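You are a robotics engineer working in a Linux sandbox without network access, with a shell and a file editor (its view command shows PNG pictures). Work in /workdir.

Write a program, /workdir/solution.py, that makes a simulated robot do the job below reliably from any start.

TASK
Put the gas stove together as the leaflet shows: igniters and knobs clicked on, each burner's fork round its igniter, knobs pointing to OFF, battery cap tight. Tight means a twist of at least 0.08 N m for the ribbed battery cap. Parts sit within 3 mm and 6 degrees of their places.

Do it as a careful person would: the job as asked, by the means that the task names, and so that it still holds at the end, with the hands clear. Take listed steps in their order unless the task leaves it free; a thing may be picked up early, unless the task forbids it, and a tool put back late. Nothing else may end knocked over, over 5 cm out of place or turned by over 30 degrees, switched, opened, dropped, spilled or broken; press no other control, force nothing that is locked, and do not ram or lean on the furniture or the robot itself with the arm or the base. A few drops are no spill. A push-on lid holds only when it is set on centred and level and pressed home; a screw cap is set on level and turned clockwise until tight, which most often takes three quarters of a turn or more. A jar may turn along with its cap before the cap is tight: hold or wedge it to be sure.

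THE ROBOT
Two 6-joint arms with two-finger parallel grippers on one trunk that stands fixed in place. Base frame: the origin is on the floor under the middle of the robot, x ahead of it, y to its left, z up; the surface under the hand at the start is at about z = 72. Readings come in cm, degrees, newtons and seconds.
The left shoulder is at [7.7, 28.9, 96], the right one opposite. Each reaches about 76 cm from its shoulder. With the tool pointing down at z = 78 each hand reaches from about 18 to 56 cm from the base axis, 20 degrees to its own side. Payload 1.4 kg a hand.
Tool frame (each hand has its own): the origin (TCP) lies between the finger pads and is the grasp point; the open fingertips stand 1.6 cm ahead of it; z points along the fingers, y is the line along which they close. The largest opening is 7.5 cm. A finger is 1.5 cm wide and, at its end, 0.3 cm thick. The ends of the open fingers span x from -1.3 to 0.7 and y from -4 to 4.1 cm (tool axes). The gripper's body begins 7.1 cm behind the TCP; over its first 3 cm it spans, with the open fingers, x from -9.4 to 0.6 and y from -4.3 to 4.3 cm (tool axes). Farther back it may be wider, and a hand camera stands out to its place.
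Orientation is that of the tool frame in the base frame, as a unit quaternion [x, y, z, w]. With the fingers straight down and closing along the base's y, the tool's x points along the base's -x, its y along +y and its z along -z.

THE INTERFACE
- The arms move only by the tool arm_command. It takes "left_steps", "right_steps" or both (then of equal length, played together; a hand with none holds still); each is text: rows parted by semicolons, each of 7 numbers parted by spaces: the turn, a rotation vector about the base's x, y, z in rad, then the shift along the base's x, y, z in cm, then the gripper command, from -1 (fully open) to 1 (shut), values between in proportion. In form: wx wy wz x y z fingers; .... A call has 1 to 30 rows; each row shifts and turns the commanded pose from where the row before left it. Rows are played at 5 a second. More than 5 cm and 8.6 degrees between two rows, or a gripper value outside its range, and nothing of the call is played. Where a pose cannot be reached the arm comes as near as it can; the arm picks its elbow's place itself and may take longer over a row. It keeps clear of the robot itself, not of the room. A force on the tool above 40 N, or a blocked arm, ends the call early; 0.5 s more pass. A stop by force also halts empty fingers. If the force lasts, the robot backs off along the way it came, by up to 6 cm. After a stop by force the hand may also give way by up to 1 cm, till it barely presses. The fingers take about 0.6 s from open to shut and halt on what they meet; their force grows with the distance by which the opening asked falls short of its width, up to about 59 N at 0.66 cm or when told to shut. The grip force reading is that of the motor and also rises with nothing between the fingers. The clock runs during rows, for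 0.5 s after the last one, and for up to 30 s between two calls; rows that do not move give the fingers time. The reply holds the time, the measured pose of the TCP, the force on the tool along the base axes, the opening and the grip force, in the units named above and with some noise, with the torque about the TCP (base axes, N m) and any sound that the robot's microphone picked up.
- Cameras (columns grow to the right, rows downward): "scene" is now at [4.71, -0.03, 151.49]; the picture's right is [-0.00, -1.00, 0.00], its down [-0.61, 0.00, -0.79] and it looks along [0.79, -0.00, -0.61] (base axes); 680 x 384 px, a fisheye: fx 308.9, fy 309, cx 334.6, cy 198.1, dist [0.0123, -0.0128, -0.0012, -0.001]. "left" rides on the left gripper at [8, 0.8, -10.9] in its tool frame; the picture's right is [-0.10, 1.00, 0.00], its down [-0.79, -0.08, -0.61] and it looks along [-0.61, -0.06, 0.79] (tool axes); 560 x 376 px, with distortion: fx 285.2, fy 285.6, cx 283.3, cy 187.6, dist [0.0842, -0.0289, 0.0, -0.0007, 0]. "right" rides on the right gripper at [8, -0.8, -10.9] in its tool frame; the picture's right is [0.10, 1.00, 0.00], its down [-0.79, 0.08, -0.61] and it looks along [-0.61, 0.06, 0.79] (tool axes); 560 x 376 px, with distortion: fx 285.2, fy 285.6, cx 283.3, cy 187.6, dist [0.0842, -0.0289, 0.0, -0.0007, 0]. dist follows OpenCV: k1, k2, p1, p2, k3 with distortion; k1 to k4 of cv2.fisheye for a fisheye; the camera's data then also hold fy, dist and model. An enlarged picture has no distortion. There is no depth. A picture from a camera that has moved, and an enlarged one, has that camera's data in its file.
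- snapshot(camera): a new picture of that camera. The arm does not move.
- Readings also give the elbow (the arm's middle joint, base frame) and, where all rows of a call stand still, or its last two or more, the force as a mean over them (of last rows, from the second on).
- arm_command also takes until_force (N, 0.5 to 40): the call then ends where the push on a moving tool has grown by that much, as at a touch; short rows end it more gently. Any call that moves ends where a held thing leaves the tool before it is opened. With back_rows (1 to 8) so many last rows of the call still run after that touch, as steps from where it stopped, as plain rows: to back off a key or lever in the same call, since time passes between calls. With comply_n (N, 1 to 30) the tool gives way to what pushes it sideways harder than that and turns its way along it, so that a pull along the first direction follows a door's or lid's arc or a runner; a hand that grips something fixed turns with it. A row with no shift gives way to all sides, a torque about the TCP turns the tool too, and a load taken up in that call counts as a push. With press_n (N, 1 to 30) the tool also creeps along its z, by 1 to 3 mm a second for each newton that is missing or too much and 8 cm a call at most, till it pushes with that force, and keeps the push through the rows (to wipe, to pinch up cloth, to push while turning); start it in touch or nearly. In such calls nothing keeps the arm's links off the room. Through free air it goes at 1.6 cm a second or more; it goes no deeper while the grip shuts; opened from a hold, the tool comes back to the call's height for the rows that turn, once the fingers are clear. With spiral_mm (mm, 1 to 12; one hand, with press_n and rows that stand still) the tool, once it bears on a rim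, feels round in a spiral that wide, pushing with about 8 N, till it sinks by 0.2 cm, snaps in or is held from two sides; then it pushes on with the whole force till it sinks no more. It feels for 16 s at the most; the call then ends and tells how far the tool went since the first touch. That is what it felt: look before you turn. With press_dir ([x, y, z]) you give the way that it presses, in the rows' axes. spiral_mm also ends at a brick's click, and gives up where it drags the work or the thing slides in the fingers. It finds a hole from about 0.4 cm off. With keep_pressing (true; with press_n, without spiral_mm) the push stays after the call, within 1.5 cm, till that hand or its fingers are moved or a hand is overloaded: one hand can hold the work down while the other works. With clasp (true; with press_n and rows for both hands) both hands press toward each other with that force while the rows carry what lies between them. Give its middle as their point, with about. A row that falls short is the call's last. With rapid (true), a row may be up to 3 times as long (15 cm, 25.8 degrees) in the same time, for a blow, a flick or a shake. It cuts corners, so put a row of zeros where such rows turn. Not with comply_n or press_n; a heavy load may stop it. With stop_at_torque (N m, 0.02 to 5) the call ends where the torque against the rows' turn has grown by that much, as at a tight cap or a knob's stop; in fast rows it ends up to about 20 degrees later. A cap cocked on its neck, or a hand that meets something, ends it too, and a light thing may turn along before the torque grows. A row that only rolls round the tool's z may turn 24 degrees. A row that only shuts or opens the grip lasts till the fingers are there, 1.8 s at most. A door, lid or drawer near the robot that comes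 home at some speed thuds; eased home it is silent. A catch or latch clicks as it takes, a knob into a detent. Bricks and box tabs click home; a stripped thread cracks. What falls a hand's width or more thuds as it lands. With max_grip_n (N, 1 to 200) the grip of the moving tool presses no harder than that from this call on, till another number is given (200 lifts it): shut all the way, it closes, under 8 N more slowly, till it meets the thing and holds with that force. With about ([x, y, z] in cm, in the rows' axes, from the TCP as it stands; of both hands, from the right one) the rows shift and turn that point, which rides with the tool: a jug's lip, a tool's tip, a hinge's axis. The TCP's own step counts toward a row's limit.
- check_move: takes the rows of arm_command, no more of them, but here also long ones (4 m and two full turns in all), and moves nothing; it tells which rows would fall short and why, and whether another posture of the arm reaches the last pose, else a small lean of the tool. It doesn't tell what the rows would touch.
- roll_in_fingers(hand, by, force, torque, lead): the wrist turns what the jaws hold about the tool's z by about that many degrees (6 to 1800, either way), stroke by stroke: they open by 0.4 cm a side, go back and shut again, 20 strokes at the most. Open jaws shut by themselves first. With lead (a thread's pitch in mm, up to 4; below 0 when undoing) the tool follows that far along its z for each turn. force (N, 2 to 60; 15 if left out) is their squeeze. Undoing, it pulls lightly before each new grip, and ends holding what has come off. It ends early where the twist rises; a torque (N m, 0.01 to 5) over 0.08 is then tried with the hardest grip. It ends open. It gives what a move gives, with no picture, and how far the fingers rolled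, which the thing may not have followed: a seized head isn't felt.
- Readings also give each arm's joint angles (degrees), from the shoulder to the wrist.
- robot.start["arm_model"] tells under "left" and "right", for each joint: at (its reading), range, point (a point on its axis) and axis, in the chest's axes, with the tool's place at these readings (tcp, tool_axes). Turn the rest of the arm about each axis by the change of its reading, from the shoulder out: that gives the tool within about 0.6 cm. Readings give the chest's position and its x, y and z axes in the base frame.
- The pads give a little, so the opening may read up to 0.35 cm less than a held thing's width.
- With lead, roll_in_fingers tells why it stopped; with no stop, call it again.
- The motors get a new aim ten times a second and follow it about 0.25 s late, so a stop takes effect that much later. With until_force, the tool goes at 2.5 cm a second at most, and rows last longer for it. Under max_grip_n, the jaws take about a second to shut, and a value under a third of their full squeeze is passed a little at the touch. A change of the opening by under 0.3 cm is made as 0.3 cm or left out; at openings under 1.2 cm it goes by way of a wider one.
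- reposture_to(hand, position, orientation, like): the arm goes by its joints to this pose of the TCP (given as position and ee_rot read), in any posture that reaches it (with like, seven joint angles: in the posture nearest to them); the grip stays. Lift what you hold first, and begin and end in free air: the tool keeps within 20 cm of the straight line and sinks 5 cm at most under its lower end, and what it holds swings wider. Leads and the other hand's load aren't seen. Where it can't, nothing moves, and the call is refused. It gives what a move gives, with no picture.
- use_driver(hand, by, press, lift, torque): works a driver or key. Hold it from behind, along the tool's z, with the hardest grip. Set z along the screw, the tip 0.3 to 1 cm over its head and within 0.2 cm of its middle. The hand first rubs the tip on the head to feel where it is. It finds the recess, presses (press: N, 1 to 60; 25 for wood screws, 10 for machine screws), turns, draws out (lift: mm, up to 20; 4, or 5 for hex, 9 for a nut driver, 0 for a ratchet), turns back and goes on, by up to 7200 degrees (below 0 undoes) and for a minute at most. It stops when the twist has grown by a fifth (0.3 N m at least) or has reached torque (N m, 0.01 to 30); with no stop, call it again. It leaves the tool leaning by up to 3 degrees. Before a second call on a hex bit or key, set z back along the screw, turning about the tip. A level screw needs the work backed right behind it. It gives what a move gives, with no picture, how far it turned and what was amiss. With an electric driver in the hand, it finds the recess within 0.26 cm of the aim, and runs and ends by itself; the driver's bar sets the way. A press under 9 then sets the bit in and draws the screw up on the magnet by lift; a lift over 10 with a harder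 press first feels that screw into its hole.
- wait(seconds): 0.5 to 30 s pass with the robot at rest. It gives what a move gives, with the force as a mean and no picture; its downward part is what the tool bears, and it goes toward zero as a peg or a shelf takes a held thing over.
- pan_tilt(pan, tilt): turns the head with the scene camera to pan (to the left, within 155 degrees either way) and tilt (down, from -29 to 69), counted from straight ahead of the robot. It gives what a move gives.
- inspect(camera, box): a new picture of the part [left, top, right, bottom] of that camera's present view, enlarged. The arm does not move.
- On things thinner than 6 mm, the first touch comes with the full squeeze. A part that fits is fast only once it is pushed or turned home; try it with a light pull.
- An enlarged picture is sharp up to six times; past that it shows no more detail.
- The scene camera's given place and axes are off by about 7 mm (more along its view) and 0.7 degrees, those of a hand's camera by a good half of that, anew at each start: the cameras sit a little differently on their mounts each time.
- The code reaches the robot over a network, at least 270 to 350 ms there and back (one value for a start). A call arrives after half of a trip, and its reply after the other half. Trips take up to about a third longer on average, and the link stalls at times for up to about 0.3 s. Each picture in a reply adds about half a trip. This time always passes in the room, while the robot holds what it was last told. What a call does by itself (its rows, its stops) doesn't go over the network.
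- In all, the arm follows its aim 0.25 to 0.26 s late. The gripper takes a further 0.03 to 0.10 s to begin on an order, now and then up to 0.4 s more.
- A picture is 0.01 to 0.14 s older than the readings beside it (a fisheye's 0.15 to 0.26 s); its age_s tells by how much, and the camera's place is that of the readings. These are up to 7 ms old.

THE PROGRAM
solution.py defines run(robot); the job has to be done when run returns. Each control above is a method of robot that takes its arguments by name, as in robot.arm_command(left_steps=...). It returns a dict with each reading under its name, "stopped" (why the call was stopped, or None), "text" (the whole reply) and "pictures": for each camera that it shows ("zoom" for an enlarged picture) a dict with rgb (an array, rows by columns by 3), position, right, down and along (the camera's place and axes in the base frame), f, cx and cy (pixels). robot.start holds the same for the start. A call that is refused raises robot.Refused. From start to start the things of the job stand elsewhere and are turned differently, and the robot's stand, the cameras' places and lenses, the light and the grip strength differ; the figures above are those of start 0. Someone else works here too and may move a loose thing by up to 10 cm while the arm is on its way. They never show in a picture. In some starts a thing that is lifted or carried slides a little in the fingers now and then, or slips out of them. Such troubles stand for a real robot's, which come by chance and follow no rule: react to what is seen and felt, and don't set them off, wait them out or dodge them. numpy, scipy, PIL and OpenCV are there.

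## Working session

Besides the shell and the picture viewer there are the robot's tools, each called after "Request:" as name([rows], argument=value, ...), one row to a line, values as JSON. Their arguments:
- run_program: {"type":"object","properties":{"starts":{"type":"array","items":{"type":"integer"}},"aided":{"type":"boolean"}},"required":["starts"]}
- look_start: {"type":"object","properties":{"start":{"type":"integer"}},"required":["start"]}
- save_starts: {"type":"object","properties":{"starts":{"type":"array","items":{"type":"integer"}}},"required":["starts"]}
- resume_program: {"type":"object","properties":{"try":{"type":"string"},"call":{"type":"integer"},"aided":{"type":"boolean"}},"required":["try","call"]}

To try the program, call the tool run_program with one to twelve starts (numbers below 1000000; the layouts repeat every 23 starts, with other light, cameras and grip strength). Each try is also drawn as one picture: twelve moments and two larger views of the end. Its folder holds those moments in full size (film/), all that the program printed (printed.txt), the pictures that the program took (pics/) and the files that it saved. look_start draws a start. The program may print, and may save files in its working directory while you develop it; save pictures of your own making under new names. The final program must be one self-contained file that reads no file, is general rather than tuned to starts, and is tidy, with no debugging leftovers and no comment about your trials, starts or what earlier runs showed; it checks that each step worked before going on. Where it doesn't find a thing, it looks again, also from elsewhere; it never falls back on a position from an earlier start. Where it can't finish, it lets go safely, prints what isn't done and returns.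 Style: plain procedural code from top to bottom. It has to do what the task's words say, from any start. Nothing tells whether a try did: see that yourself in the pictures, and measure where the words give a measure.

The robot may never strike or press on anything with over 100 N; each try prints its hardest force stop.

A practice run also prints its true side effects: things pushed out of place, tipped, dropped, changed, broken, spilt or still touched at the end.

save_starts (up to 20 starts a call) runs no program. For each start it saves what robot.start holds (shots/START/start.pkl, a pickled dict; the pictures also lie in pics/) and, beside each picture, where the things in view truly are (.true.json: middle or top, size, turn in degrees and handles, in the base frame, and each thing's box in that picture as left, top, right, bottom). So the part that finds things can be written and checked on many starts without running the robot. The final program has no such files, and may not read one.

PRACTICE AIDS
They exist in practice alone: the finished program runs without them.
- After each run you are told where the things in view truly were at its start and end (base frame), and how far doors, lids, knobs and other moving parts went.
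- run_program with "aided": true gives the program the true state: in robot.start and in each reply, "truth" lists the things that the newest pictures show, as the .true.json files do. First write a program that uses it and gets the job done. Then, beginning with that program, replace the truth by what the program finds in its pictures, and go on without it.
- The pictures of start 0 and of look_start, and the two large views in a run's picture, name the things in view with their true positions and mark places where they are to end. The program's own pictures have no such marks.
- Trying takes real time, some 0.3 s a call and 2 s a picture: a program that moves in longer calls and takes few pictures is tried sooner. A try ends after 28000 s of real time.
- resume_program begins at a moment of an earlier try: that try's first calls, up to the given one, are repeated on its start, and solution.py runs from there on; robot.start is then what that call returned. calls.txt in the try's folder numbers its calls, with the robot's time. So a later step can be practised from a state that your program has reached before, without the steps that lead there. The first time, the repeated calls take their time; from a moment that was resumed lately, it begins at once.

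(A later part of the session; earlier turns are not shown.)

```bash
cd /workdir; cat src/f_arm* src/g_see*
```

```text
# ---------------------------------------------------------------- arms

UPPER_ARM, FOREARM, WRIST_LINK, ELBOW_BEND = 26.4, 25.225, 7.4, 13.77
WRIST = np.array([-4.4, 0, -16.63])
LOWEST, HIGHEST = np.array([-148, -88, 16, -88, 2, -118]), np.array([173, 118, 175, 88, 178, 118])
PARKED = np.array([-85., 0, 97, 82, 90, 0])
# Per joint: stiffness in N cm a radian, how far it trails a moving command, and how it answers a short pulse.
STIFFNESS = 100 * np.array([80, 80, 80, 13, 13, 13])
LAG = np.array([.5, 1.45, .8, 1.1, .8, .78])
PULSE_START = np.array([[1.2, 2.7, 2, 1.35, 1.35, 1.1], [1.2, 3.7, 2.2, 1.35, 1.35, 1.1]])
PULSE_GAIN = np.array([.35, .85, .7, .4, .4, .4])


def forward(side, q):
    """The tool's pose at these joint angles."""
    heading = turn(UP * -side * q[0])
    pitches = np.radians([q[1], q[1] + q[2] - ELBOW_BEND, q[1] + q[2] + q[3]])
    links = np.array([UPPER_ARM, FOREARM, WRIST_LINK])
    wrist = (6, 30 * side, 96) + heading @ (2 + links @ np.sin(pitches), 0, links @ np.cos(pitches))
    R = heading @ Rotation.from_euler('YXZ', [q[1] + q[2] + q[3], side * (90 - q[4]), -side * q[5]], True).as_matrix()
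    return frame(wrist - R @ WRIST, R)


def backward(side, T):
    """The joint angles for a pose of the tool, and the length of arm left to spare."""
    wrist = apply(T, WRIST) - (6, 30 * side, 96)
    heading = np.degrees(np.arctan2(wrist[1], wrist[0]))
    pitch, swing, roll = Rotation.from_matrix(turn(UP * -heading) @ T[:3, :3]).as_euler('YXZ', True)
    out = length(wrist[:2]) - 2 - WRIST_LINK * np.sin(np.radians(pitch))
    up = wrist[2] - WRIST_LINK * np.cos(np.radians(pitch))
    bend = np.arccos(np.clip((out ** 2 + up ** 2 - UPPER_ARM ** 2 - FOREARM ** 2) / (2 * UPPER_ARM * FOREARM), -1, 1))
    shoulder = np.degrees(np.arctan2(out, up) - np.arctan2(FOREARM * np.sin(bend), UPPER_ARM + FOREARM * np.cos(bend)))
    elbow = np.degrees(bend) + ELBOW_BEND
    q = np.array([-side * heading, shoulder, elbow, pitch % 360 - shoulder - elbow, 90 - side * swing, -side * roll])
    return q, UPPER_ARM + FOREARM - np.hypot(out, up)


def tool_pose(arm, q=None, errors=None):
    """Where the tool truly is at these readings, by the arm's calibrated errors."""
    q, errors = arm['q'] if q is None else q, arm['errors'] if errors is None else errors
    sag = errors[18:] * (np.sin(np.radians([q[1], q[1] + q[2], q[1] + q[2] + q[3]])) - (.8, .8, .4))
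    T = forward(arm['side'], q + errors[6:12] + np.r_[0, sag, 0, 0])
    return twist(errors[:6], np.array([55., 0, TABLE])) @ T @ twist(errors[12:18])


def angles_for(arm, T):
    """The readings at which the tool truly has this pose, and the length of arm left to spare."""
    read = T
    for _ in range(3):
        q, spare = backward(arm['side'], read)
        read = forward(arm['side'], q) @ inverse(tool_pose(arm, q)) @ T
    return backward(arm['side'], read)


def can_reach(arm, T, margin):
    q, spare = angles_for(arm, T)
    return spare > margin and (q > LOWEST + 4).all() and (q < HIGHEST - 4).all()


def heading(arm, point):
    return np.degrees(np.arctan2(point[1] - 30 * arm['side'], point[0] - 6))


def reach_of(arm):
    return length(arm['read'][:2, 3] - (6, 30 * arm['side']))


def jacobian(arm, q, point):
    """Turn and shift of a point of the tool for a degree of each joint."""
    T = forward(arm['side'], q)
    return np.array([twist_of(forward(arm['side'], q + dq) @ inverse(T), apply(T, point)) for dq in .01 * np.eye(6)]).T * 100


def yielding(arm, q, force, point):
    """How far the commands must lie beyond the joints for this point of the tool to exert a force."""
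    return np.degrees(np.degrees(jacobian(arm, q, point)[3:].T @ force) / STIFFNESS)


def take_readings(arm, reply):
    name = arm['name']
    T = frame(reply[name + '_position'], Rotation.from_quat(reply[name + '_ee_rot']).as_matrix())
    arm.update(read=T, q=backward(arm['side'], T)[0], width=reply[name + '_width'], text=reply['text'],
               force=np.array(reply[name + '_wrist_force']), torque=np.array(reply[name + '_wrist_torque']))


def renew_aim(arm, rise):
    """Rise clear and give the arm a command that is known exactly, as it is not after a stop."""
    robot, name = arm['robot'], arm['name']
    take_readings(arm, robot.arm_command(**{name + '_steps': ';'.join([f"0 0 0 0 0 {rise / 3} {arm['grip']}"] * 3)}))
    T = arm['read']
    take_readings(arm, robot.reposture_to(hand=name, position=list(T[:3, 3]),
                                          orientation=list(Rotation.from_matrix(T[:3, :3]).as_quat())))
    arm.update(aim=T, aim_q=backward(arm['side'], T)[0])


def play(arm, commands, **options):
    """Command these joint angles, a row each, with rows in between where a step is too long."""
    rows = []
    for goal in commands:
        start, goal = arm['aim_q'], np.clip(goal, LOWEST, HIGHEST)
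        for count in range(1, 99):
            poses = [arm['aim']] + [forward(arm['side'], q) for q in np.linspace(start, goal, count + 1)[1:]]
            steps = np.array([twist_of(b @ inverse(a), a[:3, 3]) for a, b in zip(poses, poses[1:])])
            if length(steps[:, :3]).max() < 8.4 and length(steps[:, 3:]).max() < 4.8:
                break
        rows += [' '.join(f'{value:.6f}' for value in (*np.radians(step[:3]), *step[3:], arm['grip'])) for step in steps]
        arm.update(aim=poses[-1], aim_q=goal)
    for first in range(0, len(rows), 30):
        reply = arm['robot'].arm_command(**{arm['name'] + '_steps': ';'.join(rows[first:first + 30])}, **options)
        take_readings(arm, reply)
        if reply['stopped']:
            note('STOP', reply['stopped'])  # dev
            renew_aim(arm, 3)
            raise Setback(reply['stopped'])


def load_offset(arm, q):
    held = arm['held']
    return yielding(arm, q, UP * held['weight'], held['in_hand'][:3, 3]) if held else np.zeros(6)


def lead(change):
    """What a command must add to a change of the joints to make up for their friction."""
    return LAG * np.clip(change / .3, -1, 1)


def glide(arm, waypoints, speed=4., force=np.zeros(3), point=np.zeros(3)):
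    """Move through these joint angles at about `speed` cm a row, against a force that grows on the way."""
    path = [arm['q']]
    for goal in waypoints:
        a, b = forward(arm['side'], path[-1]), forward(arm['side'], goal)
        way = max(length(b[:3, 3] - a[:3, 3]), np.abs(goal - path[-1]).max() * .6)
        path += list(np.linspace(path[-1], goal, int(way / speed) + 2)[1:])
    leads = [lead(path[min(k + 3, len(path) - 1)] - path[max(k - 3, 0)]) for k in range(1, len(path))]
    push = yielding(arm, path[-1], force, point)
    play(arm, [q + leads[k] + load_offset(arm, q) + push * (k + 1) / len(leads) for k, q in enumerate(path[1:])])
    note('glide', arm['name'], reach_of(arm), leads[-1], arm['q'] - path[-1], level=4)  # dev


def straight(arm, T):
    """Joint angles along the straight line from where the tool is to a pose."""
    here = tool_pose(arm)
    change = twist_of(T @ inverse(here), here[:3, 3])
    count = int(max(length(change[3:]) / 3, length(change[:3]) / 10)) + 1
    return [angles_for(arm, twist(change * (k + 1) / count, here[:3, 3]) @ here)[0] for k in range(count)]


def raised(T, rise):
    return frame(UP * rise) @ T


def drawn_in(arm, T):
    """Joint angles for a pose, brought nearer if the arm would be almost straight, where it moves unsurely."""
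    outward = turn(UP * heading(arm, T[:3, 3]))[:, 0]
    return angles_for(arm, frame(-outward * max(1.5 - angles_for(arm, T)[1], 0)) @ T)[0]


def travel(arm, T):
    """Go to a pose: straight up, across at a height that clears everything, and straight down."""
    here = tool_pose(arm)
    level = TABLE + TOP + 8.5 + (max(arm['held']['depth'], 1.6) if arm['held'] else 1.6)
    if length(T[:2, 3] - here[:2, 3]) < 2.5 and length(turn_of(T[:3, :3] @ here[:3, :3].T)) < 12:
        return glide(arm, straight(arm, T))
    up = [raised(here, rise) for rise in np.arange(3, level - here[2, 3] + 2.5, 3)]
    down = [raised(T, rise) for rise in np.arange(0, max(level - T[2, 3], 0) + 2.5, 3)[::-1]]
    glide(arm, [drawn_in(arm, pose) for pose in up + down])


def park(arm):
    if np.abs(arm['q'] - PARKED).max() > 10:
        here = tool_pose(arm)
        way = [drawn_in(arm, raised(here, rise)) for rise in np.arange(3, TABLE + 20 - here[2, 3], 3)]
        glide(arm, way + [np.r_[(2 * arm['q'][0] + PARKED[0]) / 3, PARKED[1:]], PARKED])


def pulse(arm, change):
    """Shift joints by less than their friction allows a steady command to: by one short push each."""
    q, moving = arm['q'], change != 0
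    sense = (change < 0).astype(int), np.arange(6)
    rest = q + load_offset(arm, q)
    size = arm['pulse'][sense] + np.abs(change) / PULSE_GAIN + np.eye(6)[1] * .032 * (reach_of(arm) - 56)
    play(arm, [rest, rest + np.sign(change) * size, rest])
    short = (change - (arm['q'] - q)) * np.sign(change)
    stuck = moving & (np.abs(arm['q'] - q) < .06)
    arm['pulse'][sense] += np.clip(.6 * short / PULSE_GAIN + .15 * stuck, -.6, .6)
    note('pulse', change, arm['q'] - q, level=3)  # dev


def settle(arm, T, point, sideways, upward=.15, turning=99.):
    """Bring a point of the tool to where the pose T has it, within the given limits, by pulses of the shoulder and the
    wrist. What is left of the height counts as made good by the shoulder alone. Gives the sideways miss."""
    for _ in range(9):
        here, J = tool_pose(arm), jacobian(arm, arm['q'], point)
        miss = twist_of(T @ inverse(here), apply(here, point))
        joints, rows = ([1, 3, 4, 5], [2, 3, 4, 5]) if abs(miss[2]) > turning else ([1, 3, 4], [3, 4, 5])
        change = np.zeros(6)
        change[joints] = np.linalg.solve(J[np.ix_(rows, joints)], miss[rows])
        off = length((miss - J[:, 1] * miss[5] / J[5, 1])[3:5])
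        if off < sideways and abs(miss[5]) < upward and abs(miss[2]) < turning:
            break
        effect = np.abs(change) * length(J[3:].T)
        change[3:5] *= (effect[3:5] > .55 * sideways) | (len(joints) > 3)
        change[1] *= effect[1] > .7 * upward
        pulse(arm, np.clip(change, -1.5, 1.5))
    note('settled', _, 'off', off, 'dz', miss[5], 'turn', miss[:3], level=2)  # dev
    return off


def set_opening(arm, opening):
    arm['grip'] = round(float(np.clip(1 - opening / 3.75, -1, 1)), 4)


def open_to(arm, opening):
    """Open the fingers, with the arm left at rest where it is."""
    arm['held'] = None
    play(arm, [arm['q']])
    set_opening(arm, opening)
    play(arm, [arm['aim_q']] * 2)


def squeeze(arm, force):
    arm['grip'] = 1
    play(arm, [arm['aim_q']], max_grip_n=force)
    play(arm, [arm['aim_q']] * 2)


# ---------------------------------------------------------------- looking

def new_arm(robot, name):
    """An arm's state. Its camera's true place on the gripper is found from the fingers in the first picture."""
    doubt = spread(.8, .8, 1, 1.2, 1.2, 1.2, .5, .6, .6, 2, 1, 2, .3, .3, .3, .05, .05, .05, .7, .7, .7)
    arm = dict(name=name, side=SIDE[name], robot=robot, grip=-1, held=None, errors=np.zeros(len(doubt)), doubt=doubt,
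               pulse=PULSE_START.copy())
    take_readings(arm, robot.start)
    picture = read_picture(robot.start['pictures'][name])
    picture['pose'] = arm['given_mount'] = inverse(arm['read']) @ picture['pose']
    T, share, _ = fit_pose(picture, fingers_shape(arm['width']), np.eye(4), spread(.4, .4, .4, .3, .3, .3))
    note('fingers', name, share, twist_of(T))  # dev
    arm['mount'] = inverse(T) @ picture['pose']
    arm['lens'] = {key: picture[key] for key in ('focus', 'middle', 'dist', 'model', 'size')}
    return arm


def box_around(view, points, margin):
    """The box of a camera's view that holds these points."""
    pixels = project(view, points)
    size = min((pixels.max(0) - pixels.min(0)).max() + 2 * margin, view['size'].min())
    corner = np.clip((pixels.max(0) + pixels.min(0) - size) / 2, 0, view['size'] - size)
    return [int(value) for value in (*corner, *(corner + size))]


def hand_picture(arm, points=None, margin=25):
    """A picture from the hand, enlarged round the points if there are any, with the fingers left out."""
    if points is None:
        data = arm['robot'].snapshot(camera=arm['name'])['pictures'][arm['name']]
    else:
        box = box_around(dict(arm['lens'], pose=tool_pose(arm) @ arm['mount']), points, margin)
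        data = arm['robot'].inspect(camera=arm['name'], box=box)['pictures']['zoom']
    picture = read_picture(data)
    arm['q'] = backward(arm['side'], picture['pose'] @ inverse(arm['given_mount']))[0]
    picture['pose'] = tool_pose(arm) @ arm['mount']
    for piece in FINGER_PIECES:
        for side in (1, -1):
            corners = np.array([(x, side * (arm['width'] / 2 + y), z) for x, z, *span in piece for y in span])
            hide(picture, apply(tool_pose(arm), corners), int(1 + picture['focus'][0] / 190))
    return picture


def tool_rotation(yaw, tilt):
    """The tool pointing down and, by the tilt, forward along the yaw, with the fingers side by side."""
    return turn(UP * yaw) @ turn((0, 180 - tilt, 0))


def calibrate(job, arm):
    """Find the arm's errors from how the stove looks to its camera from several poses."""
    side, views = arm['side'], 0
    for x, y, z, tilt, swing in ((14, -16, 19, 15, 0), (12, -6, 16, 35, 0), (3, -12, 15, 25, -15), (18, -13, 14, 5, -25),
                                 (8, -18, 13, 40, 20), (12, -2, 13, 35, 0)):
        point = apply(job['stove'], (-side * x, y, z))
        poses = [frame(point, tool_rotation(heading(arm, point) + side * swing, more)) for more in range(tilt, 56, 5)]
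        poses = [T for T in poses if can_reach(arm, T, 2)]
        if not poses:
            continue
        travel(arm, poses[0])
        picture, pivot = hand_picture(arm), tool_pose(arm)[:3, 3]
        H = np.array([twist_of(tool_pose(arm, errors=arm['errors'] + change) @ inverse(tool_pose(arm)), pivot)
                      for change in -.01 * np.eye(len(arm['errors']))]).T * 100
        doubt = H @ arm['doubt'] @ H.T + spread(.12, .12, .15, .08, .08, .05)
        T, share, left = fit_pose(picture, SHAPES['stove'], job['stove'], doubt, standing(job), pivot)
        note('calibrate', share, twist_of(T @ inverse(job['stove']), pivot))  # dev
        keep('calibrate', picture, [('stove', T)])  # dev
        if share > .6:
            gain = arm['doubt'] @ H.T @ np.linalg.inv(doubt)
            arm['errors'] = arm['errors'] + gain @ twist_of(T @ inverse(job['stove']), pivot)
            arm['doubt'] = arm['doubt'] - gain @ (doubt - left) @ gain.T
            views += 1
    note('errors', arm['errors'])  # dev
    return views


def standing(job):
    """The shapes and poses of the parts that are already on the stove."""
    return [(SHAPES[kind], job['stove'] @ seat) for kind, seat in job['seated']]


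def scene_pictures(job, offsets, size=190):
    """Enlarged pictures from the head, round places beside the stove, their pose corrected by how the stove looks."""
    robot, stove = job['robot'], job['stove']
    robot.pan_tilt(pan=float(np.degrees(np.arctan2(stove[1, 3], stove[0, 3]))), tilt=52)
    wide = read_picture(robot.snapshot(camera='scene')['pictures']['scene'])
    pictures = []
    for offset in [(0, -5), *offsets]:
        box = box_around(wide, apply(stove, [(*offset, 1)]), size / 2)
        pictures.append(read_picture(robot.inspect(camera='scene', box=box)['pictures']['zoom']))
    T, share, _ = fit_pose(pictures[0], SHAPES['stove'], stove, spread(.8, .8, 3, 1.5, 1.5, 1), standing(job))
    note('scene', share, twist_of(T @ inverse(stove), stove[:3, 3]))  # dev
    if share < .5:
        raise Setback('the stove is not clearly seen')
    if not job['things']:
        job['stove'] = upright((*T[:2, 3], TABLE), yaw_of(T))
    for picture in pictures:
        picture['pose'] = job['stove'] @ inverse(T) @ picture['pose']
    return pictures


def survey(job):
    robot, views = job['robot'], []
    for pan in (0, 45, -45):
        robot.pan_tilt(pan=pan, tilt=52)
        views.append(find_stove(read_picture(robot.snapshot(camera='scene')['pictures']['scene'])))
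        if views[-1][0] > .85:
            break
    job['stove'] = max(views, key=lambda view: view[0])[1]
    pictures = scene_pictures(job, [(-38, -5), (38, -5)])
    job['things'] = find_things(pictures, ON_TABLE, table_grid(job['stove'][:3, 3], 70, .45))
    for picture in pictures: keep('survey', picture, [(t['kind'], t['pose']) for t in job['things']])  # dev
    for rack in [thing['pose'] for thing in job['things'] if thing['kind'] == 'rack']:
        job['things'] += [dict(kind=kind, pose=rack @ frame((x, 0, z))) for kind, x, z in IN_RACK]
```

```bash
cd /workdir; cat src/h_plan* src/i_handle* src/z_run*; cat dev/r3.py
```

```text
# ---------------------------------------------------------------- choosing grasps

PAD, NIB = np.array([-.1, 0, 1.05]), np.array([.47, 0, 1.56])


def opening_for(kind):
    return min(HANDLING[kind]['width'] + 2.2, 7.5)


def grasp(kind, yaw, tilt):
    """The tool's pose in a part's frame."""
    R, anchor = tool_rotation(yaw, tilt), np.zeros(3)
    if kind == 'drip ring':
        anchor = turn(UP * yaw) @ (0, 5.68, 0)
    if kind == 'pan support':
        anchor = turn(UP * yaw) @ (-3.4, 0, 0)
    return frame((*(anchor - R @ PAD)[:2], HANDLING[kind]['tip'] - (R @ NIB)[2]), R)


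def obstacles(job, skip=None):
    """What the gripper must keep clear of, as boxes with round corners: pose, half sizes, radius, height."""
    stove = job['stove']
    found = [(stove, (20, 12.6), .4, TOP), (stove @ frame((22, 6.5, 0)), (1.2, 0), .5, 3.5)]
    found += [(stove @ frame((x, PANEL_Y, 0)), (0, 0), 1., TOP + 1.9) for x in (-BURNER_X, 0, BURNER_X)]
    placed = [(kind, stove @ seat) for kind, seat in job['seated']]
    for kind, T in placed + [(thing['kind'], thing['pose']) for thing in job['things'] if thing is not skip]:
        size = ((12, 2), 0) if kind == 'rack' else ((0, 0), SHAPES[kind]['radius'])
        found.append((T, *size, SHAPES[kind]['height']))
    return found


def clearance(boxes, points):
    """For each point, its distance from the nearest box."""
    gaps = []
    for T, half, radius, height in boxes:
        local = apply(inverse(T), points)
        beside = length(np.maximum(np.abs(local[:, :2]) - half, 0)) - radius
        gaps.append(np.hypot(np.maximum(beside, 0), np.maximum(local[:, 2] - height, 0)))
    return np.min(gaps, 0)


def posture_cost(arm, T, opening, boxes, margin, fingers=True):
    """How awkward a pose of the tool is: the wrist's swing, and nearness to things."""
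    if not can_reach(arm, T, margin):
        return np.inf
    camera = apply(T, [arm['mount'][:3, 3], arm['mount'][:3, 3] + (-1, 0, -2.5)])
    points = [(x, side * (opening / 2 + span[1]), z) for x, z, *span in FINGER_PIECES[0][0 if fingers else 2:] + FINGER_PIECES[1]
              for side in (1, -1)]
    gap = min(clearance(boxes, camera).min() - 1.9, camera[:, 2].min() - TABLE - 1.3, clearance(boxes, apply(T, points)).min())
    q = backward(arm['side'], T)[0]
    return abs(q[4] - 90) / 2 + abs(q[5]) / 12 + 25 * max(1 - gap, 0) ** 2 + 200 * (gap < .15)


def grasp_yaws(arm, thing):
    """The directions, in a thing's frame, from which it can be taken."""
    radial = heading(arm, thing['pose'][:3, 3]) - yaw_of(thing['pose'])
    yaws = {'knob': (90, 270), 'pan support': (45, 135, 225, 315)}.get(thing['kind'], radial + np.arange(-60, 61, 10))
    return [yaw for yaw in yaws if abs(wrap(yaw - radial)) < 110
            and not (thing['kind'].endswith('head') and abs(wrap(yaw, 180)) < 40)]


def plan_move(job, thing, goal):
    """The arm, the grasp and the goal's pose that take a thing to its goal most easily, with their cost."""
    kind, best = thing['kind'], (np.inf, None, None, None)
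    boxes, period = obstacles(job, thing), SHAPES[kind]['period']
    for arm in job['arms'].values():
        for tilt in range(0, 51, 5):
            if tilt >= best[0]:
                break
            picks = [(posture_cost(arm, thing['pose'] @ grasp(kind, yaw, tilt), opening_for(kind), boxes, 1.5), yaw)
                     for yaw in grasp_yaws(arm, thing)]
            for cost, yaw in sorted(picks)[:None if period else 1]:
                G, radial = grasp(kind, yaw, tilt), heading(arm, goal[:3, 3]) - yaw_of(goal) - yaw
                for extra in np.arange(0, 360, period) if period else radial + np.arange(-40, 41, 10):
                    if cost + tilt < best[0]:
                        end = goal @ upright((0, 0, 0), extra)
                        total = cost + tilt + posture_cost(arm, end @ G, HANDLING[kind]['width'] + 1, boxes, 2, False)
                        best = min(best, (total, arm, G, end), key=lambda plan: plan[0])
    note('plan', kind, best[0], best[1] and best[1]['name'], best[1] and 180 - lean_of(best[2]))  # dev
    return best


# ---------------------------------------------------------------- taking and putting

def corners_of(kind, T):
    r, h = SHAPES[kind]['radius'], SHAPES[kind]['height']
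    return apply(T, [(x, y, z) for x, y in ((r, 0), (-r, 0), (0, r), (0, -r)) for z in (0, h)])


def look_at_thing(job, arm, thing, doubt):
    """Measure where a loose thing stands. Gives the share of its edges that the hand's camera confirms."""
    kind, margin = thing['kind'], 18 + 25 * np.sqrt(doubt[3, 3] + doubt[4, 4])
    picture = hand_picture(arm, None if SHAPES[kind]['radius'] > 4 else corners_of(kind, thing['pose']), margin)
    rack = [(SHAPES['rack'], other['pose']) for other in job['things'] if other['kind'] == 'rack']
    T, share, doubt = fit_pose(picture, SHAPES[kind], thing['pose'], doubt, rack)
    note('thing', kind, share, twist_of(T @ inverse(thing['pose']), T[:3, 3]), T[2, 3] - TABLE)  # dev
    keep('thing', picture, [(kind, T)])  # dev
    if share > .5:
        thing.update(pose=T, doubt=doubt)
    return share


def look_at_held(arm, picture=None, slack=.12):
    """Measure how a part sits in the fingers."""
    held, tool = arm['held'], tool_pose(arm)
    picture = picture or hand_picture(arm, corners_of(held['kind'], tool @ held['in_hand']), 15)
    tool = tool_pose(arm)
    axes = np.kron(np.eye(2), tool[:3, :3])
    doubt = axes @ spread(4 * slack, 6 * slack, 4 * slack, slack, slack / 2, slack) @ axes.T
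    T, share, _ = fit_pose(picture, SHAPES[held['kind']], tool @ held['in_hand'], doubt, pivot=apply(tool, PAD))
    note('held', share, twist_of(inverse(tool) @ T @ inverse(held['in_hand']), PAD))  # dev
    keep('held', picture, [(held['kind'], T)])  # dev
    if share > .5:
        held['in_hand'] = inverse(tool) @ T
    return share


def look_at_stove(job, arm):
    """The stove's pose as this hand's camera has it now."""
    picture, tool, held = hand_picture(arm), tool_pose(arm), arm['held']
    others = standing(job) + ([(SHAPES[held['kind']], tool @ held['in_hand'])] if held else [])
    T, share, left = fit_pose(picture, SHAPES['stove'], job['stove'], spread(.4, .4, .7, .3, .3, .2), others, tool[:3, 3])
    note('stove', share, twist_of(T @ inverse(job['stove']), tool[:3, 3]), np.sqrt(np.diag(left)) * 10)  # dev
    keep('stove', picture, [('stove', T)] + ([(held['kind'], tool @ held['in_hand'])] if held else []))  # dev
    return T


def take(job, arm, thing, G):
    kind, part = thing['kind'], HANDLING[thing['kind']]
    above = SHAPES[kind]['height'] - part['tip'] + 2.5
    set_opening(arm, opening_for(kind))
    travel(arm, raised(thing['pose'] @ G, above))
    if look_at_thing(job, arm, thing, spread(.4, .4, 7, .7, .7, .15)) < .5:
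        raise Setback(f'the {kind} is not where it was')
    glide(arm, straight(arm, raised(thing['pose'] @ G, .1)), 2)
    look_at_thing(job, arm, thing, thing['doubt'] + spread(.2, .2, .3, .08, .08, .06))
    settle(arm, thing['pose'] @ G, PAD, .2, .17)
    squeeze(arm, part['grip'])
    in_hand = inverse(tool_pose(arm)) @ thing['pose']
    note('gripped', arm['width'], twist_of(in_hand @ G, PAD))  # dev
    in_hand[1, 3] -= apply(in_hand, apply(G, PAD))[1]
    if abs(arm['width'] - part['width'] + .15) > .45:
        raise Setback(f'the {kind} is not in the fingers')
    arm['held'] = dict(kind=kind, in_hand=in_hand, weight=part['weight'], depth=G[2, 3])
    job['things'] = [other for other in job['things'] if other is not thing]
    glide(arm, straight(arm, raised(tool_pose(arm), 3)), 1.5)


def height_over(arm, goal):
    return (tool_pose(arm) @ arm['held']['in_hand'])[2, 3] - goal[2, 3]


def lower_by_shoulder(arm, drop, force=1.):
    """Lower the tool while friction holds all other joints still."""
    q, point = arm['q'], arm['held']['in_hand'][:3, 3]
    change = np.eye(6)[1] * (LAG[1] - drop / jacobian(arm, q, point)[5, 1])
    play(arm, [q + load_offset(arm, q) + (change + yielding(arm, q, -UP * force, point)) * share for share in (.6, .85, 1)])


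def put(job, arm, seat):
    held, part = arm['held'], HANDLING[arm['held']['kind']]
    travel(arm, raised(job['stove'] @ seat, part['hover']) @ inverse(held['in_hand']))
    look_at_held(arm)
    goal = look_at_stove(job, arm) @ seat
    seated, point = goal @ inverse(held['in_hand']), held['in_hand'][:3, 3]
    glide(arm, straight(arm, raised(seated, part['mouth'] + .5)), 2)
    settle(arm, raised(seated, part['mouth']), point, part['aim'], 99, 1 if SHAPES[held['kind']]['period'] else 99)
    report(arm, goal, 'aimed', True)  # dev
    lower_by_shoulder(arm, height_over(arm, goal) - max(part['mouth'] - .6, 0))
    report(arm, goal, 'entered', True)  # dev
    glide(arm, straight(arm, raised(seated, -.1)), .7, -UP * 2, point)
    report(arm, goal, 'lowered', True)  # dev
    if part['push']:
        click_in(arm, goal, part)
    open_to(arm, part['width'] + 1.2)
    glide(arm, straight(arm, raised(tool_pose(arm), 3.5)), 2)
    picture = hand_picture(arm, corners_of(held['kind'], goal), 25)
    T, share, _ = fit_pose(picture, SHAPES[held['kind']], goal, spread(2, 2, 3, .1, .1, .4), standing(job) + [(SHAPES['stove'], job['stove'])])
    note('seated', share, twist_of(inverse(goal) @ T))  # dev
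    keep('seated', picture, [(held['kind'], T)])  # dev
    job['seated'].append((held['kind'], seat))


# ---------------------------------------------------------------- the job

def steps():
    """The leaflet's steps in order: the part, and the side of the stove that it goes on."""
    sized = lambda part: [('large ' + part, -1), ('small ' + part, 1)]
    both = lambda part: [(part, -1), (part, 1)]
    return (both('igniter') + both('mixer tube') + both('drip ring') + sized('burner head') + sized('flame ring')
            + sized('burner cap') + both('bezel') + [('battery', 0)] + both('knob') + [('battery cap', 0)] + both('pan support'))


def fit_part(job, kind, side):
    seat = seat_of(kind, side)
    goal = job['stove'] @ seat
    thing = min((thing for thing in job['things'] if thing['kind'] == kind), key=lambda thing: length(thing['pose'][:3, 3] - goal[:3, 3]))
    _, arm, G, end = plan_move(job, thing, goal)
    for other in job['arms'].values():
        if other is not arm:
            park(other)
    DEV['seat'] = inverse(job['stove']) @ end  # dev
    take(job, arm, thing, G)
    put(job, arm, inverse(job['stove']) @ end)


def begin(robot):
    if RESUME: return restore(robot)  # dev
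    job = dict(robot=robot, arms={name: new_arm(robot, name) for name in SIDE}, things=[], seated=[])
    for arm in job['arms'].values():
        renew_aim(arm, 0.)
        park(arm)
    survey(job)
    for arm in job['arms'].values():
        calibrate(job, arm)
        park(arm)
    return job


def run(robot):
    robot = Proxy(robot)  # dev
    job = begin(robot)
    for number, (kind, side) in enumerate(steps()):
        if number < job.get('step', 0) or number in globals().get('SKIP', ()): continue  # dev
        job['step'] = number; checkpoint(job, f'{number} {kind} {side}')  # dev
        if number >= UNTIL: return  # dev
        fit_part(job, kind, side)
def heard(arm): return 'snap' in arm['text'] or 'click' in arm['text']
def click_in(arm, goal, part):
    q, point = arm['q'], arm['held']['in_hand'][:3, 3]
    for force in (5, 8, 11, 14, 17):
        play(arm, [q + yielding(arm, q, -UP * (force + k), point) for k in (-2, -1, 0)])
        report(arm, goal, f'pushed {force}', force in (11, 17))
        if heard(arm): break
    else:
        for force in (6, 9, 12, 15):
            play(arm, [q])
            glide(arm, straight(arm, raised(goal @ inverse(arm['held']['in_hand']), .5)), 1)
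            report(arm, goal, 'up')
            play(arm, [q + yielding(arm, q, -UP * force, point)])
            report(arm, goal, f'tap {force}')
            if heard(arm): break
    play(arm, [q])
    report(arm, goal, 'eased', True)
```

```bash
cd /workdir; cat dev/harness.py dev/build.py dev/show.py dev/ed.py dev/calls.py; cat dev/lib.py
```

```text
import pickle, base64, time, sys
DEV = dict(n=0, log=[], level=LEVEL, t0=time.time(), shots=0)
def note(*items, level=1):
    text = ' '.join(np.array2string(np.round(a, 2), separator=',', max_line_width=999, suppress_small=True).replace(' ', '') if isinstance(a, np.ndarray)
                    else '%.2f' % a if isinstance(a, (float, np.floating)) else str(a) for a in items)
    with open('notes.txt', 'a') as f: f.write('%d|%d %s\n' % (level, DEV['n'], text))
    if level <= DEV['level']: print(DEV['n'], text)
def keep(tag, picture, items):
    DEV['shots'] += 1
    with open('k%04d_%d.pkl' % (DEV['n'], DEV['shots']), 'wb') as f:
        pickle.dump(dict({k: v for k, v in picture.items() if k not in ('rgb', 'edges', 'colours', 'hidden')}, tag=tag, items=items, n=picture.get('n', DEV['n']),
                         hidden=cv2.imencode('.png', picture['hidden'])[1], image=cv2.imencode('.png', picture['raw'])[1]), f)
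class Proxy:
    def __init__(self, robot): self.robot, self.start = robot, robot.start
    Refused = property(lambda self: self.robot.Refused)
    def __getattr__(self, name):
        def call(**k):
            r = getattr(self.robot, name)(**k); DEV['n'] += 1; DEV['last'] = r
            with open('calls.pkl', 'ab') as f: pickle.dump((DEV['n'], name, k, {a: b for a, b in r.items() if a != 'pictures'}), f)
            for line in r['text'].split('\n'):
                if any(w in line.lower() for w in ('sound', 'click', 'thud', 'crack', 'hear')): note('HEARD', line[:150])
            return r
        return call
def checkpoint(job, label):
    state = dict(job, robot=None, arms={n: dict(a, robot=None) for n, a in job['arms'].items()}, n=DEV['n'])
    with open('state%04d.pkl' % DEV['n'], 'wb') as f: pickle.dump(state, f)
    note('== ', label, 't', round(time.time() - DEV['t0']), level=0)
def restore(robot):
    job = pickle.loads(base64.b64decode(RESUME)); job['robot'] = robot; DEV['n'] = job.pop('n')
    for a in job['arms'].values(): a['robot'] = robot
    return job
def report(arm, goal, tag, shot=False):
    T = tool_pose(arm) @ arm['held']['in_hand']; x = twist_of(T @ inverse(goal), goal[:3, 3]); R = turn(UP * -heading(arm, goal[:3, 3]))
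    note('  ', tag, 'off', R @ x[3:], 'turn', R @ x[:3], 'F', arm['force'].round(), 'w', arm['width'], level=1)
    if shot and globals().get('SHOTS'):
        picture = hand_picture(arm, corners_of(arm['held']['kind'], T), 30); keep(tag, picture, [('stove', goal @ inverse(DEV['seat'])), (arm['held']['kind'], tool_pose(arm) @ arm['held']['in_hand'])])
"""build.py [--final] [--from RUN CALL] [--level N] [--tail file] [NAME=value ...]"""
import sys,glob,base64,os,re
a=sys.argv[1:];os.chdir('/workdir')
parts=[open(f).read().rstrip('\n')+'\n\n\n' for f in sorted(glob.glob('src/[a-z]_*.py'))]
text=''.join(parts).rstrip('\n')+'\n'
if '--final' in a:
    text=''.join(l for l in text.splitlines(True) if not l.rstrip().endswith('# dev'))
else:
    res=None
    if '--from' in a:
        i=a.index('--from');d=glob.glob('runs/%03d_*'%int(a[i+1])+(a[i+3] if len(a)>i+3 and a[i+3].startswith('start') else ''))[0];res=base64.b64encode(open(d+'/state%04d.pkl'%int(a[i+2]),'rb').read())
    lv=int(a[a.index('--level')+1]) if '--level' in a else 1
    text+='\n\nLEVEL=%d\nRESUME=%r\nUNTIL=99\n'%(lv,res)+''.join(x+'\n' for x in a if re.match(r'^[A-Z_]+=',x))+open('dev/harness.py').read()
    if '--tail' in a: text+='\n'+open('dev/'+a[a.index('--tail')+1]).read()
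compile(text,'solution.py','exec');open('solution.py','w').write(text);print('built',len(text.splitlines()),'lines')
"""show.py RUN[_startS] cols size  n[:mode] ...   mode: c crop round items, r raw, h hidden"""
from lib import *
g=load('a','b','c','d','e')
def rundir(run): return sorted(glob.glob('/workdir/runs/%03d_%s'%(int(run.split('_')[0]),run.split('_')[1] if '_' in run else '*')))[0]
def kept(f):
    p=pickle.load(open(f,'rb'));p['raw']=cv2.imdecode(p['image'],1);p['rgb']=cv2.GaussianBlur(p['raw'].astype('float32'),(0,0),.8);p['hidden']=cv2.imdecode(p['hidden'],0);return p
def draw(p,mode,size):
    items=[(g['SHAPES'][k],T) for k,T in p['items']];q=dict(p,rgb=p['raw'].astype('float32'))
    if 'h' in mode: q['rgb']=np.where(p['hidden'][...,None]>0,q['rgb']*.6+(90,0,0),q['rgb'])
    if 'c' in mode: return overlay(g,q,items[-1:],box=size)
    return overlay(g,q,[] if 'r' in mode else items,k=size/p['size'][0])
if __name__=='__main__':
    d=rundir(sys.argv[1]);ims=[]
    for a in sys.argv[4:]:
        n,mode=(a+':').split(':')[:2]
        for f in sorted(glob.glob(d+'/k%04d_*.pkl'%int(n))) if n.isdigit() else [f for f in sorted(glob.glob(d+'/k*.pkl')) if n in pickle.load(open(f,'rb'))['tag']]:
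            p=kept(f);im=draw(p,mode,int(sys.argv[3]));cv2.putText(im,f.split('/')[-1][1:5]+' '+p['tag'],(4,16),0,.5,(0,255,255),1);ims.append(im)
    mont(ims[:24],int(sys.argv[2]))
def sub(name,old,new,count=1):
    import glob
    f=glob.glob('/workdir/src/%s_*.py'%name)[0] if len(name)==1 else name;s=open(f).read()
    assert old in s,('NOT FOUND',name,old[:60]);open(f,'w').write(s.replace(old,new,count))
def between(name,a,b,new):
    import glob
    f=glob.glob('/workdir/src/%s_*.py'%name)[0] if len(name)==1 else name;s=open(f).read()
    i=s.index(a);j=s.index(b,i+1) if b else len(s);open(f,'w').write(s[:i]+new+s[j:])
from show import *
def calls(run):
    out={};f=open(rundir(run)+'/calls.pkl','rb')
    while True:
        try:c=pickle.load(f);out[c[0]]=c
        except EOFError:return out
if __name__=='__main__':
    C=calls(sys.argv[1])
    for n in range(int(sys.argv[2]),int(sys.argv[3])+1):
        if n not in C: continue
        _,name,k,r=C[n];h='left' if 'left_steps' in k else 'right' if 'right_steps' in k else k.get('hand')
        if h:
            rows=np.array([[float(v) for v in x.split()] for x in k[h+'_steps'].split(';')]) if name=='arm_command' else np.zeros((1,7))
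            print(n,h[0],len(rows),'sum',rows[:,3:6].sum(0).round(2),'p',r[h+'_position'],'q',np.delete(r[h+'_joint angles'],2),'F',r[h+'_wrist_force'],'T',r[h+'_wrist_torque'],r[h+'_width'],r[h+'_grasp_force'],' '.join(l for l in r['text'].split('\n') if not l.startswith(('clock','left','right','chest','head'))))
import glob,pickle,json,sys,time
def load(*names):
    g={}
    for f in sorted(glob.glob('/workdir/src/[a-y]_*.py')):
        if not names or f.split('/')[-1][0] in names: exec(compile(open(f).read(),f,'exec'),g)
    return g
import cv2,numpy as np
from mont import mont
_L={}
def rlog(run):
    if run not in _L:
        d=glob.glob(f'/workdir/runs/{run:03d}_*' if isinstance(run,int) else f'/workdir/runs/{run}')[0];_L[run]=(d,pickle.load(open(d+'/log.pkl','rb')))
    return _L[run]
def rawpic(run,n):
    d,L=rlog(run);c=dict(L[n-1][3]['cam']);c['rgb']=cv2.imread(f'{d}/c{n:03d}.png')[...,::-1].copy();c['state']=L[n-1][3]['state'];c['which']=L[n-1][2]['camera'];return c
def overlay(g,pic,items,k=2,box=None,gam=.75):
    im=(255*(np.clip(pic['rgb'][...,::-1],0,255)/255.)**gam).astype('uint8').copy();allp=[]
    for it in items:
        P=g['visible_edges'](pic,it[0],it[1],it[2] if len(it)>2 else ())[0];u=g['project'](pic,P);allp.append(u[g['in_view'](pic,u)])
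    u=np.vstack(allp) if allp else np.zeros((0,2));x0=y0=0
    if box and len(u):
        c=(u.min(0)+u.max(0))/2;s=int((u.max(0)-u.min(0)).max()*.6+8);x0,y0=int(c[0])-s,int(c[1])-s
        im=cv2.copyMakeBorder(im,900,900,900,900,0)[y0+900:y0+900+2*s,x0+900:x0+900+2*s];k=box/(2*s)
    im=cv2.resize(im,None,fx=k,fy=k,interpolation=cv2.INTER_CUBIC)
    for a in u: cv2.circle(im,tuple(((a-(x0,y0)+.5)*k-.5).round().astype(int).tolist()),1,(255,0,255),-1)
    return im
def dimfit(g,maker,par,free,views,prior={},reaches=(5,4,3,2.5,2.5),sig=.15):
    """views: [pic,T,doubt,others]; joint fit of dims and poses"""
    ap,tw,pr,inv=g['apply'],g['twist'],g['project'],g['inverse'];par0=dict(par);T0=[v[1] for v in views];nf=len(free);x=np.zeros(nf+6*len(views));x[:nf]=[par[k] for k in free]
    ob=g['blocked'];orr=g['raster']
    def alled(sh,eye):
        g['blocked']=lambda s,p,e,sense=1:np.zeros(len(p),bool);r=g['edges'](sh,eye);g['blocked']=ob;return r
    for reach in reaches:
        pp={**par,**dict(zip(free,x))};sh=maker(**pp);g['raster']=lambda p:None;shs=[maker(**{**pp,f:pp[f]+1e-6}) for f in free];g['raster']=orr;Js=[];rs=[]
        for k,(pic,_,doubt,oth) in enumerate(views):
            piv=ap(T0[k],[0,0,sh['height']/2]);xs=x[nf+6*k:nf+6*k+6];T=tw(xs,piv)@T0[k];eye=ap(inv(T),pic['pose'][:3,3]);P,D=alled(sh,eye)
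            V=ap(inv(T),g['visible_edges'](pic,sh,T,oth)[0]);vis=(np.abs(P[:,None]-V[None]).sum(2).min(1)<1e-6)
            uv,nv=g['normals'](pic,ap(T,P),D@T[:3,:3].T);z=np.clip(pic['focus'][0]/600,1,1.6);off,ok=g['find_edges'](pic,uv,nv,reach*z);ok&=vis
            J=np.zeros((ok.sum(),len(x)))
            for j,s in enumerate(shs):
                P2=alled(s,eye)[0]
                if len(P2)==len(P): J[:,j]=((pr(pic,ap(T,P2))-uv)*nv).sum(1)[ok]/1e-6
            for j in range(6): J[:,nf+6*k+j]=((pr(pic,ap(tw(xs+1e-4*np.eye(6)[j],piv)@T0[k],P))-uv)*nv).sum(1)[ok]/1e-4
            Js.append(J/z);rs.append(-off[ok]/z)
        J=np.vstack(Js);r0=np.concatenate(rs);dx=np.zeros(len(x));W=np.zeros((len(x),len(x)));m=np.zeros(len(x))
        for j,f in enumerate(free): m[j],s=prior.get(f,(par0[f],sig));W[j,j]=1/s**2
        for k,v in enumerate(views): W[nf+6*k:nf+6*k+6,nf+6*k:nf+6*k+6]=np.linalg.inv(v[2])
        for it in range(5):
            r=r0+J@dx;w=1/(1+(r/(reach*.25))**2);A=J.T@(J*w[:,None])+W;dx-=np.linalg.solve(A,J.T@(w*r)+W@(x+dx-m))
        x+=dx
    par.update({f:float(v) for f,v in zip(free,x)});sd=np.sqrt(np.diag(np.linalg.inv(A)));sh=maker(**par)
    for k,v in enumerate(views): v[1]=tw(x[nf+6*k:nf+6*k+6],ap(T0[k],[0,0,sh['height']/2]))@T0[k]
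    print('  rms',[round(float(np.median(np.abs(a))*1.48),2) if len(a) else None for a in rs][:14],' '.join('%s=%.3f(%.0f)'%(f,par[f],sd[j]*1000) for j,f in enumerate(free)))
    return x[nf:].reshape(-1,6)
```

```bash
cd /workdir; ls runs/016_start0; cat runs/016_start0/notes.txt | cut -c1-230 | head -120
```

```text
calls.pkl
calls.txt
film
film.png
k0041_1.pkl
k0043_2.pkl
k0049_3.pkl
k0050_4.pkl
k0056_5.pkl
k0058_6.pkl
k0060_7.pkl
k0064_8.pkl
k0067_9.pkl
k0081_10.pkl
k0085_11.pkl
k0088_12.pkl
k0090_13.pkl
k0096_14.pkl
k0097_15.pkl
k0103_16.pkl
k0105_17.pkl
k0107_18.pkl
k0111_19.pkl
notes.txt
pics
printed.txt
solution.py
state0039.pkl
state0085.pkl
0|39 ==  0 igniter -1 t 8
1|39 plan igniter 25.39 left 25.00
4|40 glide left 36.73 [0.5,1.45,0.8,-1.1,-0.03,0.16] [0.37,0.78,0.03,1.91,-1.07,-0.77]
1|41 thing igniter 0.92 [-0.01,-0.03,-1.32,-0.38,0.67,0.06] 1.08
4|42 glide left 36.49 [-0.5,1.45,0.8,-1.1,0.54,-0.78] [-0.15,0.61,-0.28,1.29,-0.24,-0.09]
1|43 thing igniter 0.90 [0.07,0.2,-4.46,0.09,0.13,-0.2] 0.88
3|44 pulse [0.,0.,0.,-0.47,0.,0.] [0.,-0.14,0.19,-0.37,-0.11,0.07]
2|44 settled 1 off 0.20 dz -0.04 turn [-0.01,-0.36,-4.38]
1|46 gripped 0.92 [1.64,-0.29,4.06,-0.08,0.11,0.08]
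4|47 glide left 36.94 [-0.08,-1.45,-0.8,1.1,-0.05,-0.11] [0.03,0.36,-0.12,-0.05,0.06,0.02]
4|48 glide left 54.85 [0.09,1.45,0.8,-1.1,0.06,0.13] [0.03,0.25,0.34,0.74,-0.06,-0.24]
1|49 held 0.80 [0.12,0.28,-0.06,-0.01,0.03,-0.04]
1|50 stove 0.94 [0.02,0.11,0.01,0.01,-0.03,-0.03] [0.26,0.51,0.32,0.15,0.07,0.11]
4|51 glide left 55.41 [0.31,1.45,0.8,-1.1,0.8,0.78] [0.06,0.6,-1.29,1.12,-0.12,-0.09]
3|52 pulse [0.,0.,0.,-0.44,0.26,0.] [-0.06,0.01,0.38,-0.59,0.13,-0.09]
3|53 pulse [0.,0.,0.,-0.17,-0.,0.] [-0.04,0.01,-0.01,-0.04,-0.13,-0.03]
3|54 pulse [0.,0.,0.,-0.12,-0.,0.] [0.01,0.,-0.03,0.03,0.,0.01]
3|55 pulse [0.,0.,0.,-0.12,-0.,0.] [0.,-0.13,0.24,-0.21,0.04,0.11]
2|55 settled 4 off 0.05 dz -0.40 turn [0.01,-0.08,0.09]
1|55    aimed off [0.09,0.01,1.2] turn [-0.03,0.07,-0.09] F [-3.,1.,-1.] w 0.92
1|57    entered off [0.,-0.01,0.93] turn [-0.04,0.32,-0.19] F [-6.,2.,4.] w 0.92
4|59 glide left 55.41 [0.11,0.15,0.8,-1.1,0.26,0.51] [0.04,-0.75,-0.93,1.65,-0.03,-0.03]
1|59    lowered off [0.,-0.06,0.94] turn [-0.01,-0.04,-0.08] F [5.,-1.,9.] w 0.92
1|61    pushed 5 off [-0.02,-0.02,0.93] turn [-0.01,-0.04,-0.08] F [0.,-1.,6.] w 0.92
1|62    pushed 8 off [-0.06,0.01,0.87] turn [0.11,0.09,-0.17] F [0.,0.,8.] w 0.92
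1|63    pushed 11 off [-0.1,-0.01,0.79] turn [-0.02,0.19,-0.2] F [-3.,2.,10.] w 0.92
1|65    pushed 14 off [-0.15,-0.02,0.72] turn [0.07,0.34,-0.16] F [3.,-0.,15.] w 0.92
1|66    pushed 17 off [-0.2,0.01,0.65] turn [0.07,0.34,-0.16] F [-2.,-1.,16.] w 0.92
4|69 glide left 55.45 [-0.04,1.45,0.38,-1.1,-0.,0.16] [-0.1,-0.34,-0.35,0.53,-0.04,-0.05]
1|69    up off [0.06,0.08,0.95] turn [-0.02,-0.15,0.03] F [-2.,1.,3.] w 0.92
1|70    tap 6 off [-0.01,0.06,0.91] turn [-0.01,-0.04,-0.08] F [-1.,-0.,6.] w 0.92
4|72 glide left 55.49 [0.01,1.45,0.73,-1.1,0.03,0.23] [-0.02,-0.34,-0.25,0.33,-0.02,-0.1]
1|72    up off [0.1,0.02,0.92] turn [0.03,-0.26,-0.08] F [-3.,-0.,5.] w 0.92
1|73    tap 9 off [0.,0.03,0.82] turn [0.02,-0.03,-0.2] F [0.,2.,9.] w 0.92
4|75 glide left 55.71 [-0.,1.45,0.51,-1.,-0.03,0.23] [0.01,-0.22,-0.36,-0.15,0.07,-0.11]
1|75    up off [0.34,0.02,0.92] turn [0.1,-0.72,-0.08] F [-5.,2.,3.] w 0.92
1|76    tap 12 off [0.17,0.07,0.79] turn [0.04,-0.37,-0.08] F [-6.,2.,10.] w 0.92
4|78 glide left 55.70 [0.02,0.87,0.8,-0.24,-0.16,0.33] [0.08,-0.29,-0.32,-0.12,0.1,-0.04]
1|78    up off [0.33,-0.05,0.96] turn [0.1,-0.72,-0.08] F [2.,-0.,3.] w 0.92
1|79    tap 15 off [0.12,-0.01,0.71] turn [0.05,-0.25,-0.19] F [-1.,1.,13.] w 0.92
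1|80    eased off [0.34,0.02,1.] turn [0.1,-0.72,-0.08] F [-4.,-0.,-0.] w 0.92
4|84 glide left 55.58 [-0.04,-1.45,-0.8,1.1,-0.03,-0.06] [-0.08,0.59,0.51,-0.54,-0.14,-0.14]
1|85 seated 0.42 [-0.01,1.04,0.09,0.02,-0.18,0.68]
0|85 ==  1 igniter 1 t 165
1|85 plan igniter 35.38 right 35.00
4|86 glide left 22.45 [-0.5,0.,0.,0.,0.,0.] [-0.37,-0.59,0.83,0.63,0.49,0.66]
4|87 glide right 44.77 [0.5,1.45,0.8,-1.1,0.06,0.69] [0.2,0.47,0.1,2.1,-0.43,0.82]
1|88 thing igniter 0.91 [-0.03,0.05,0.07,-0.58,0.28,0.07] 1.09
4|89 glide right 45.20 [0.5,1.45,0.8,-1.1,0.8,-0.13] [-0.03,0.28,-0.2,1.1,-0.14,0.24]
1|90 thing igniter 0.76 [-0.21,0.05,1.17,0.01,0.08,-0.3] 0.78
3|91 pulse [0.,0.53,0.,-1.,0.,0.] [-0.09,0.42,-0.07,-0.41,-0.02,0.04]
2|91 settled 1 off 0.15 dz 0.00 turn [-0.04,-0.49,1.36]
1|93 gripped 0.92 [-0.48,-0.34,-1.32,-0.13,0.08,0.08]
4|94 glide right 45.19 [-0.07,-1.45,-0.8,1.1,-0.07,-0.1] [-0.14,-0.07,0.3,0.26,-0.17,-0.11]
4|95 glide right 60.90 [0.12,1.45,0.8,-1.1,0.11,0.15] [-0.08,-0.34,0.69,0.83,-0.07,-0.27]
1|96 held 0.61 [-0.3,0.22,0.21,-0.09,-0.03,-0.1]
1|97 stove 0.96 [0.02,0.03,0.03,-0.,0.19,-0.04] [0.24,0.51,0.35,0.15,0.1,0.09]
4|98 glide right 61.46 [0.5,1.45,0.8,-1.1,0.8,0.78] [-0.29,-0.25,-0.12,0.47,-0.53,-0.29]
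3|99 pulse [0.,0.,0.,-0.75,-0.42,0.] [-0.06,0.02,0.93,-1.09,-0.5,-0.02]
3|100 pulse [0.,0.,0.,-0.54,-0.12,0.] [-0.05,0.07,-0.13,0.01,-0.24,0.03]
3|101 pulse [0.,0.,0.,-0.43,-0.,0.] [0.01,0.,-0.06,-0.15,0.06,-0.01]
3|102 pulse [0.,0.,0.,-0.21,-0.,0.] [-0.,-0.09,0.23,-0.41,-0.03,0.1]
2|102 settled 4 off 0.00 dz -0.46 turn [-1.07,0.12,-0.49]
1|102    aimed off [0.14,-0.,1.26] turn [0.92,-0.56,0.49] F [-4.,-2.,-1.] w 0.92
1|104    entered off [-0.08,-0.02,0.77] turn [0.89,-0.07,0.57] F [-2.,-1.,4.] w 0.92
4|106 glide right 61.49 [0.5,1.45,-0.28,-1.1,0.8,0.57] [0.08,-0.9,-0.1,0.87,-0.3,-0.15]
1|106    lowered off [-0.02,0.18,0.72] turn [0.16,-0.13,0.37] F [-4.,-3.,6.] w 0.92
1|108    pushed 5 off [-0.05,0.15,0.76] turn [0.19,0.01,0.36] F [3.,2.,6.] w 0.92
1|109    pushed 8 off [-0.12,0.19,0.62] turn [0.18,-0.03,0.38] F [2.,1.,9.] w 0.92
1|110    pushed 11 off [-0.18,0.22,0.46] turn [0.21,0.12,0.36] F [0.,-0.,12.] w 0.92
1|112    pushed 14 off [-0.26,0.21,0.32] turn [0.16,0.35,0.35] F [3.,1.,14.] w 0.92
1|113 STOP stopped in row 3 (right hand): the arm was blocked; the commanded pose is now the measured one
```

```bash
cd /workdir/dev; python show.py 16 3 460 49:c 56:c 58:c 60:c 96:c 103:c 105:c 107:c 111:c
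```

```text
(no output)
```

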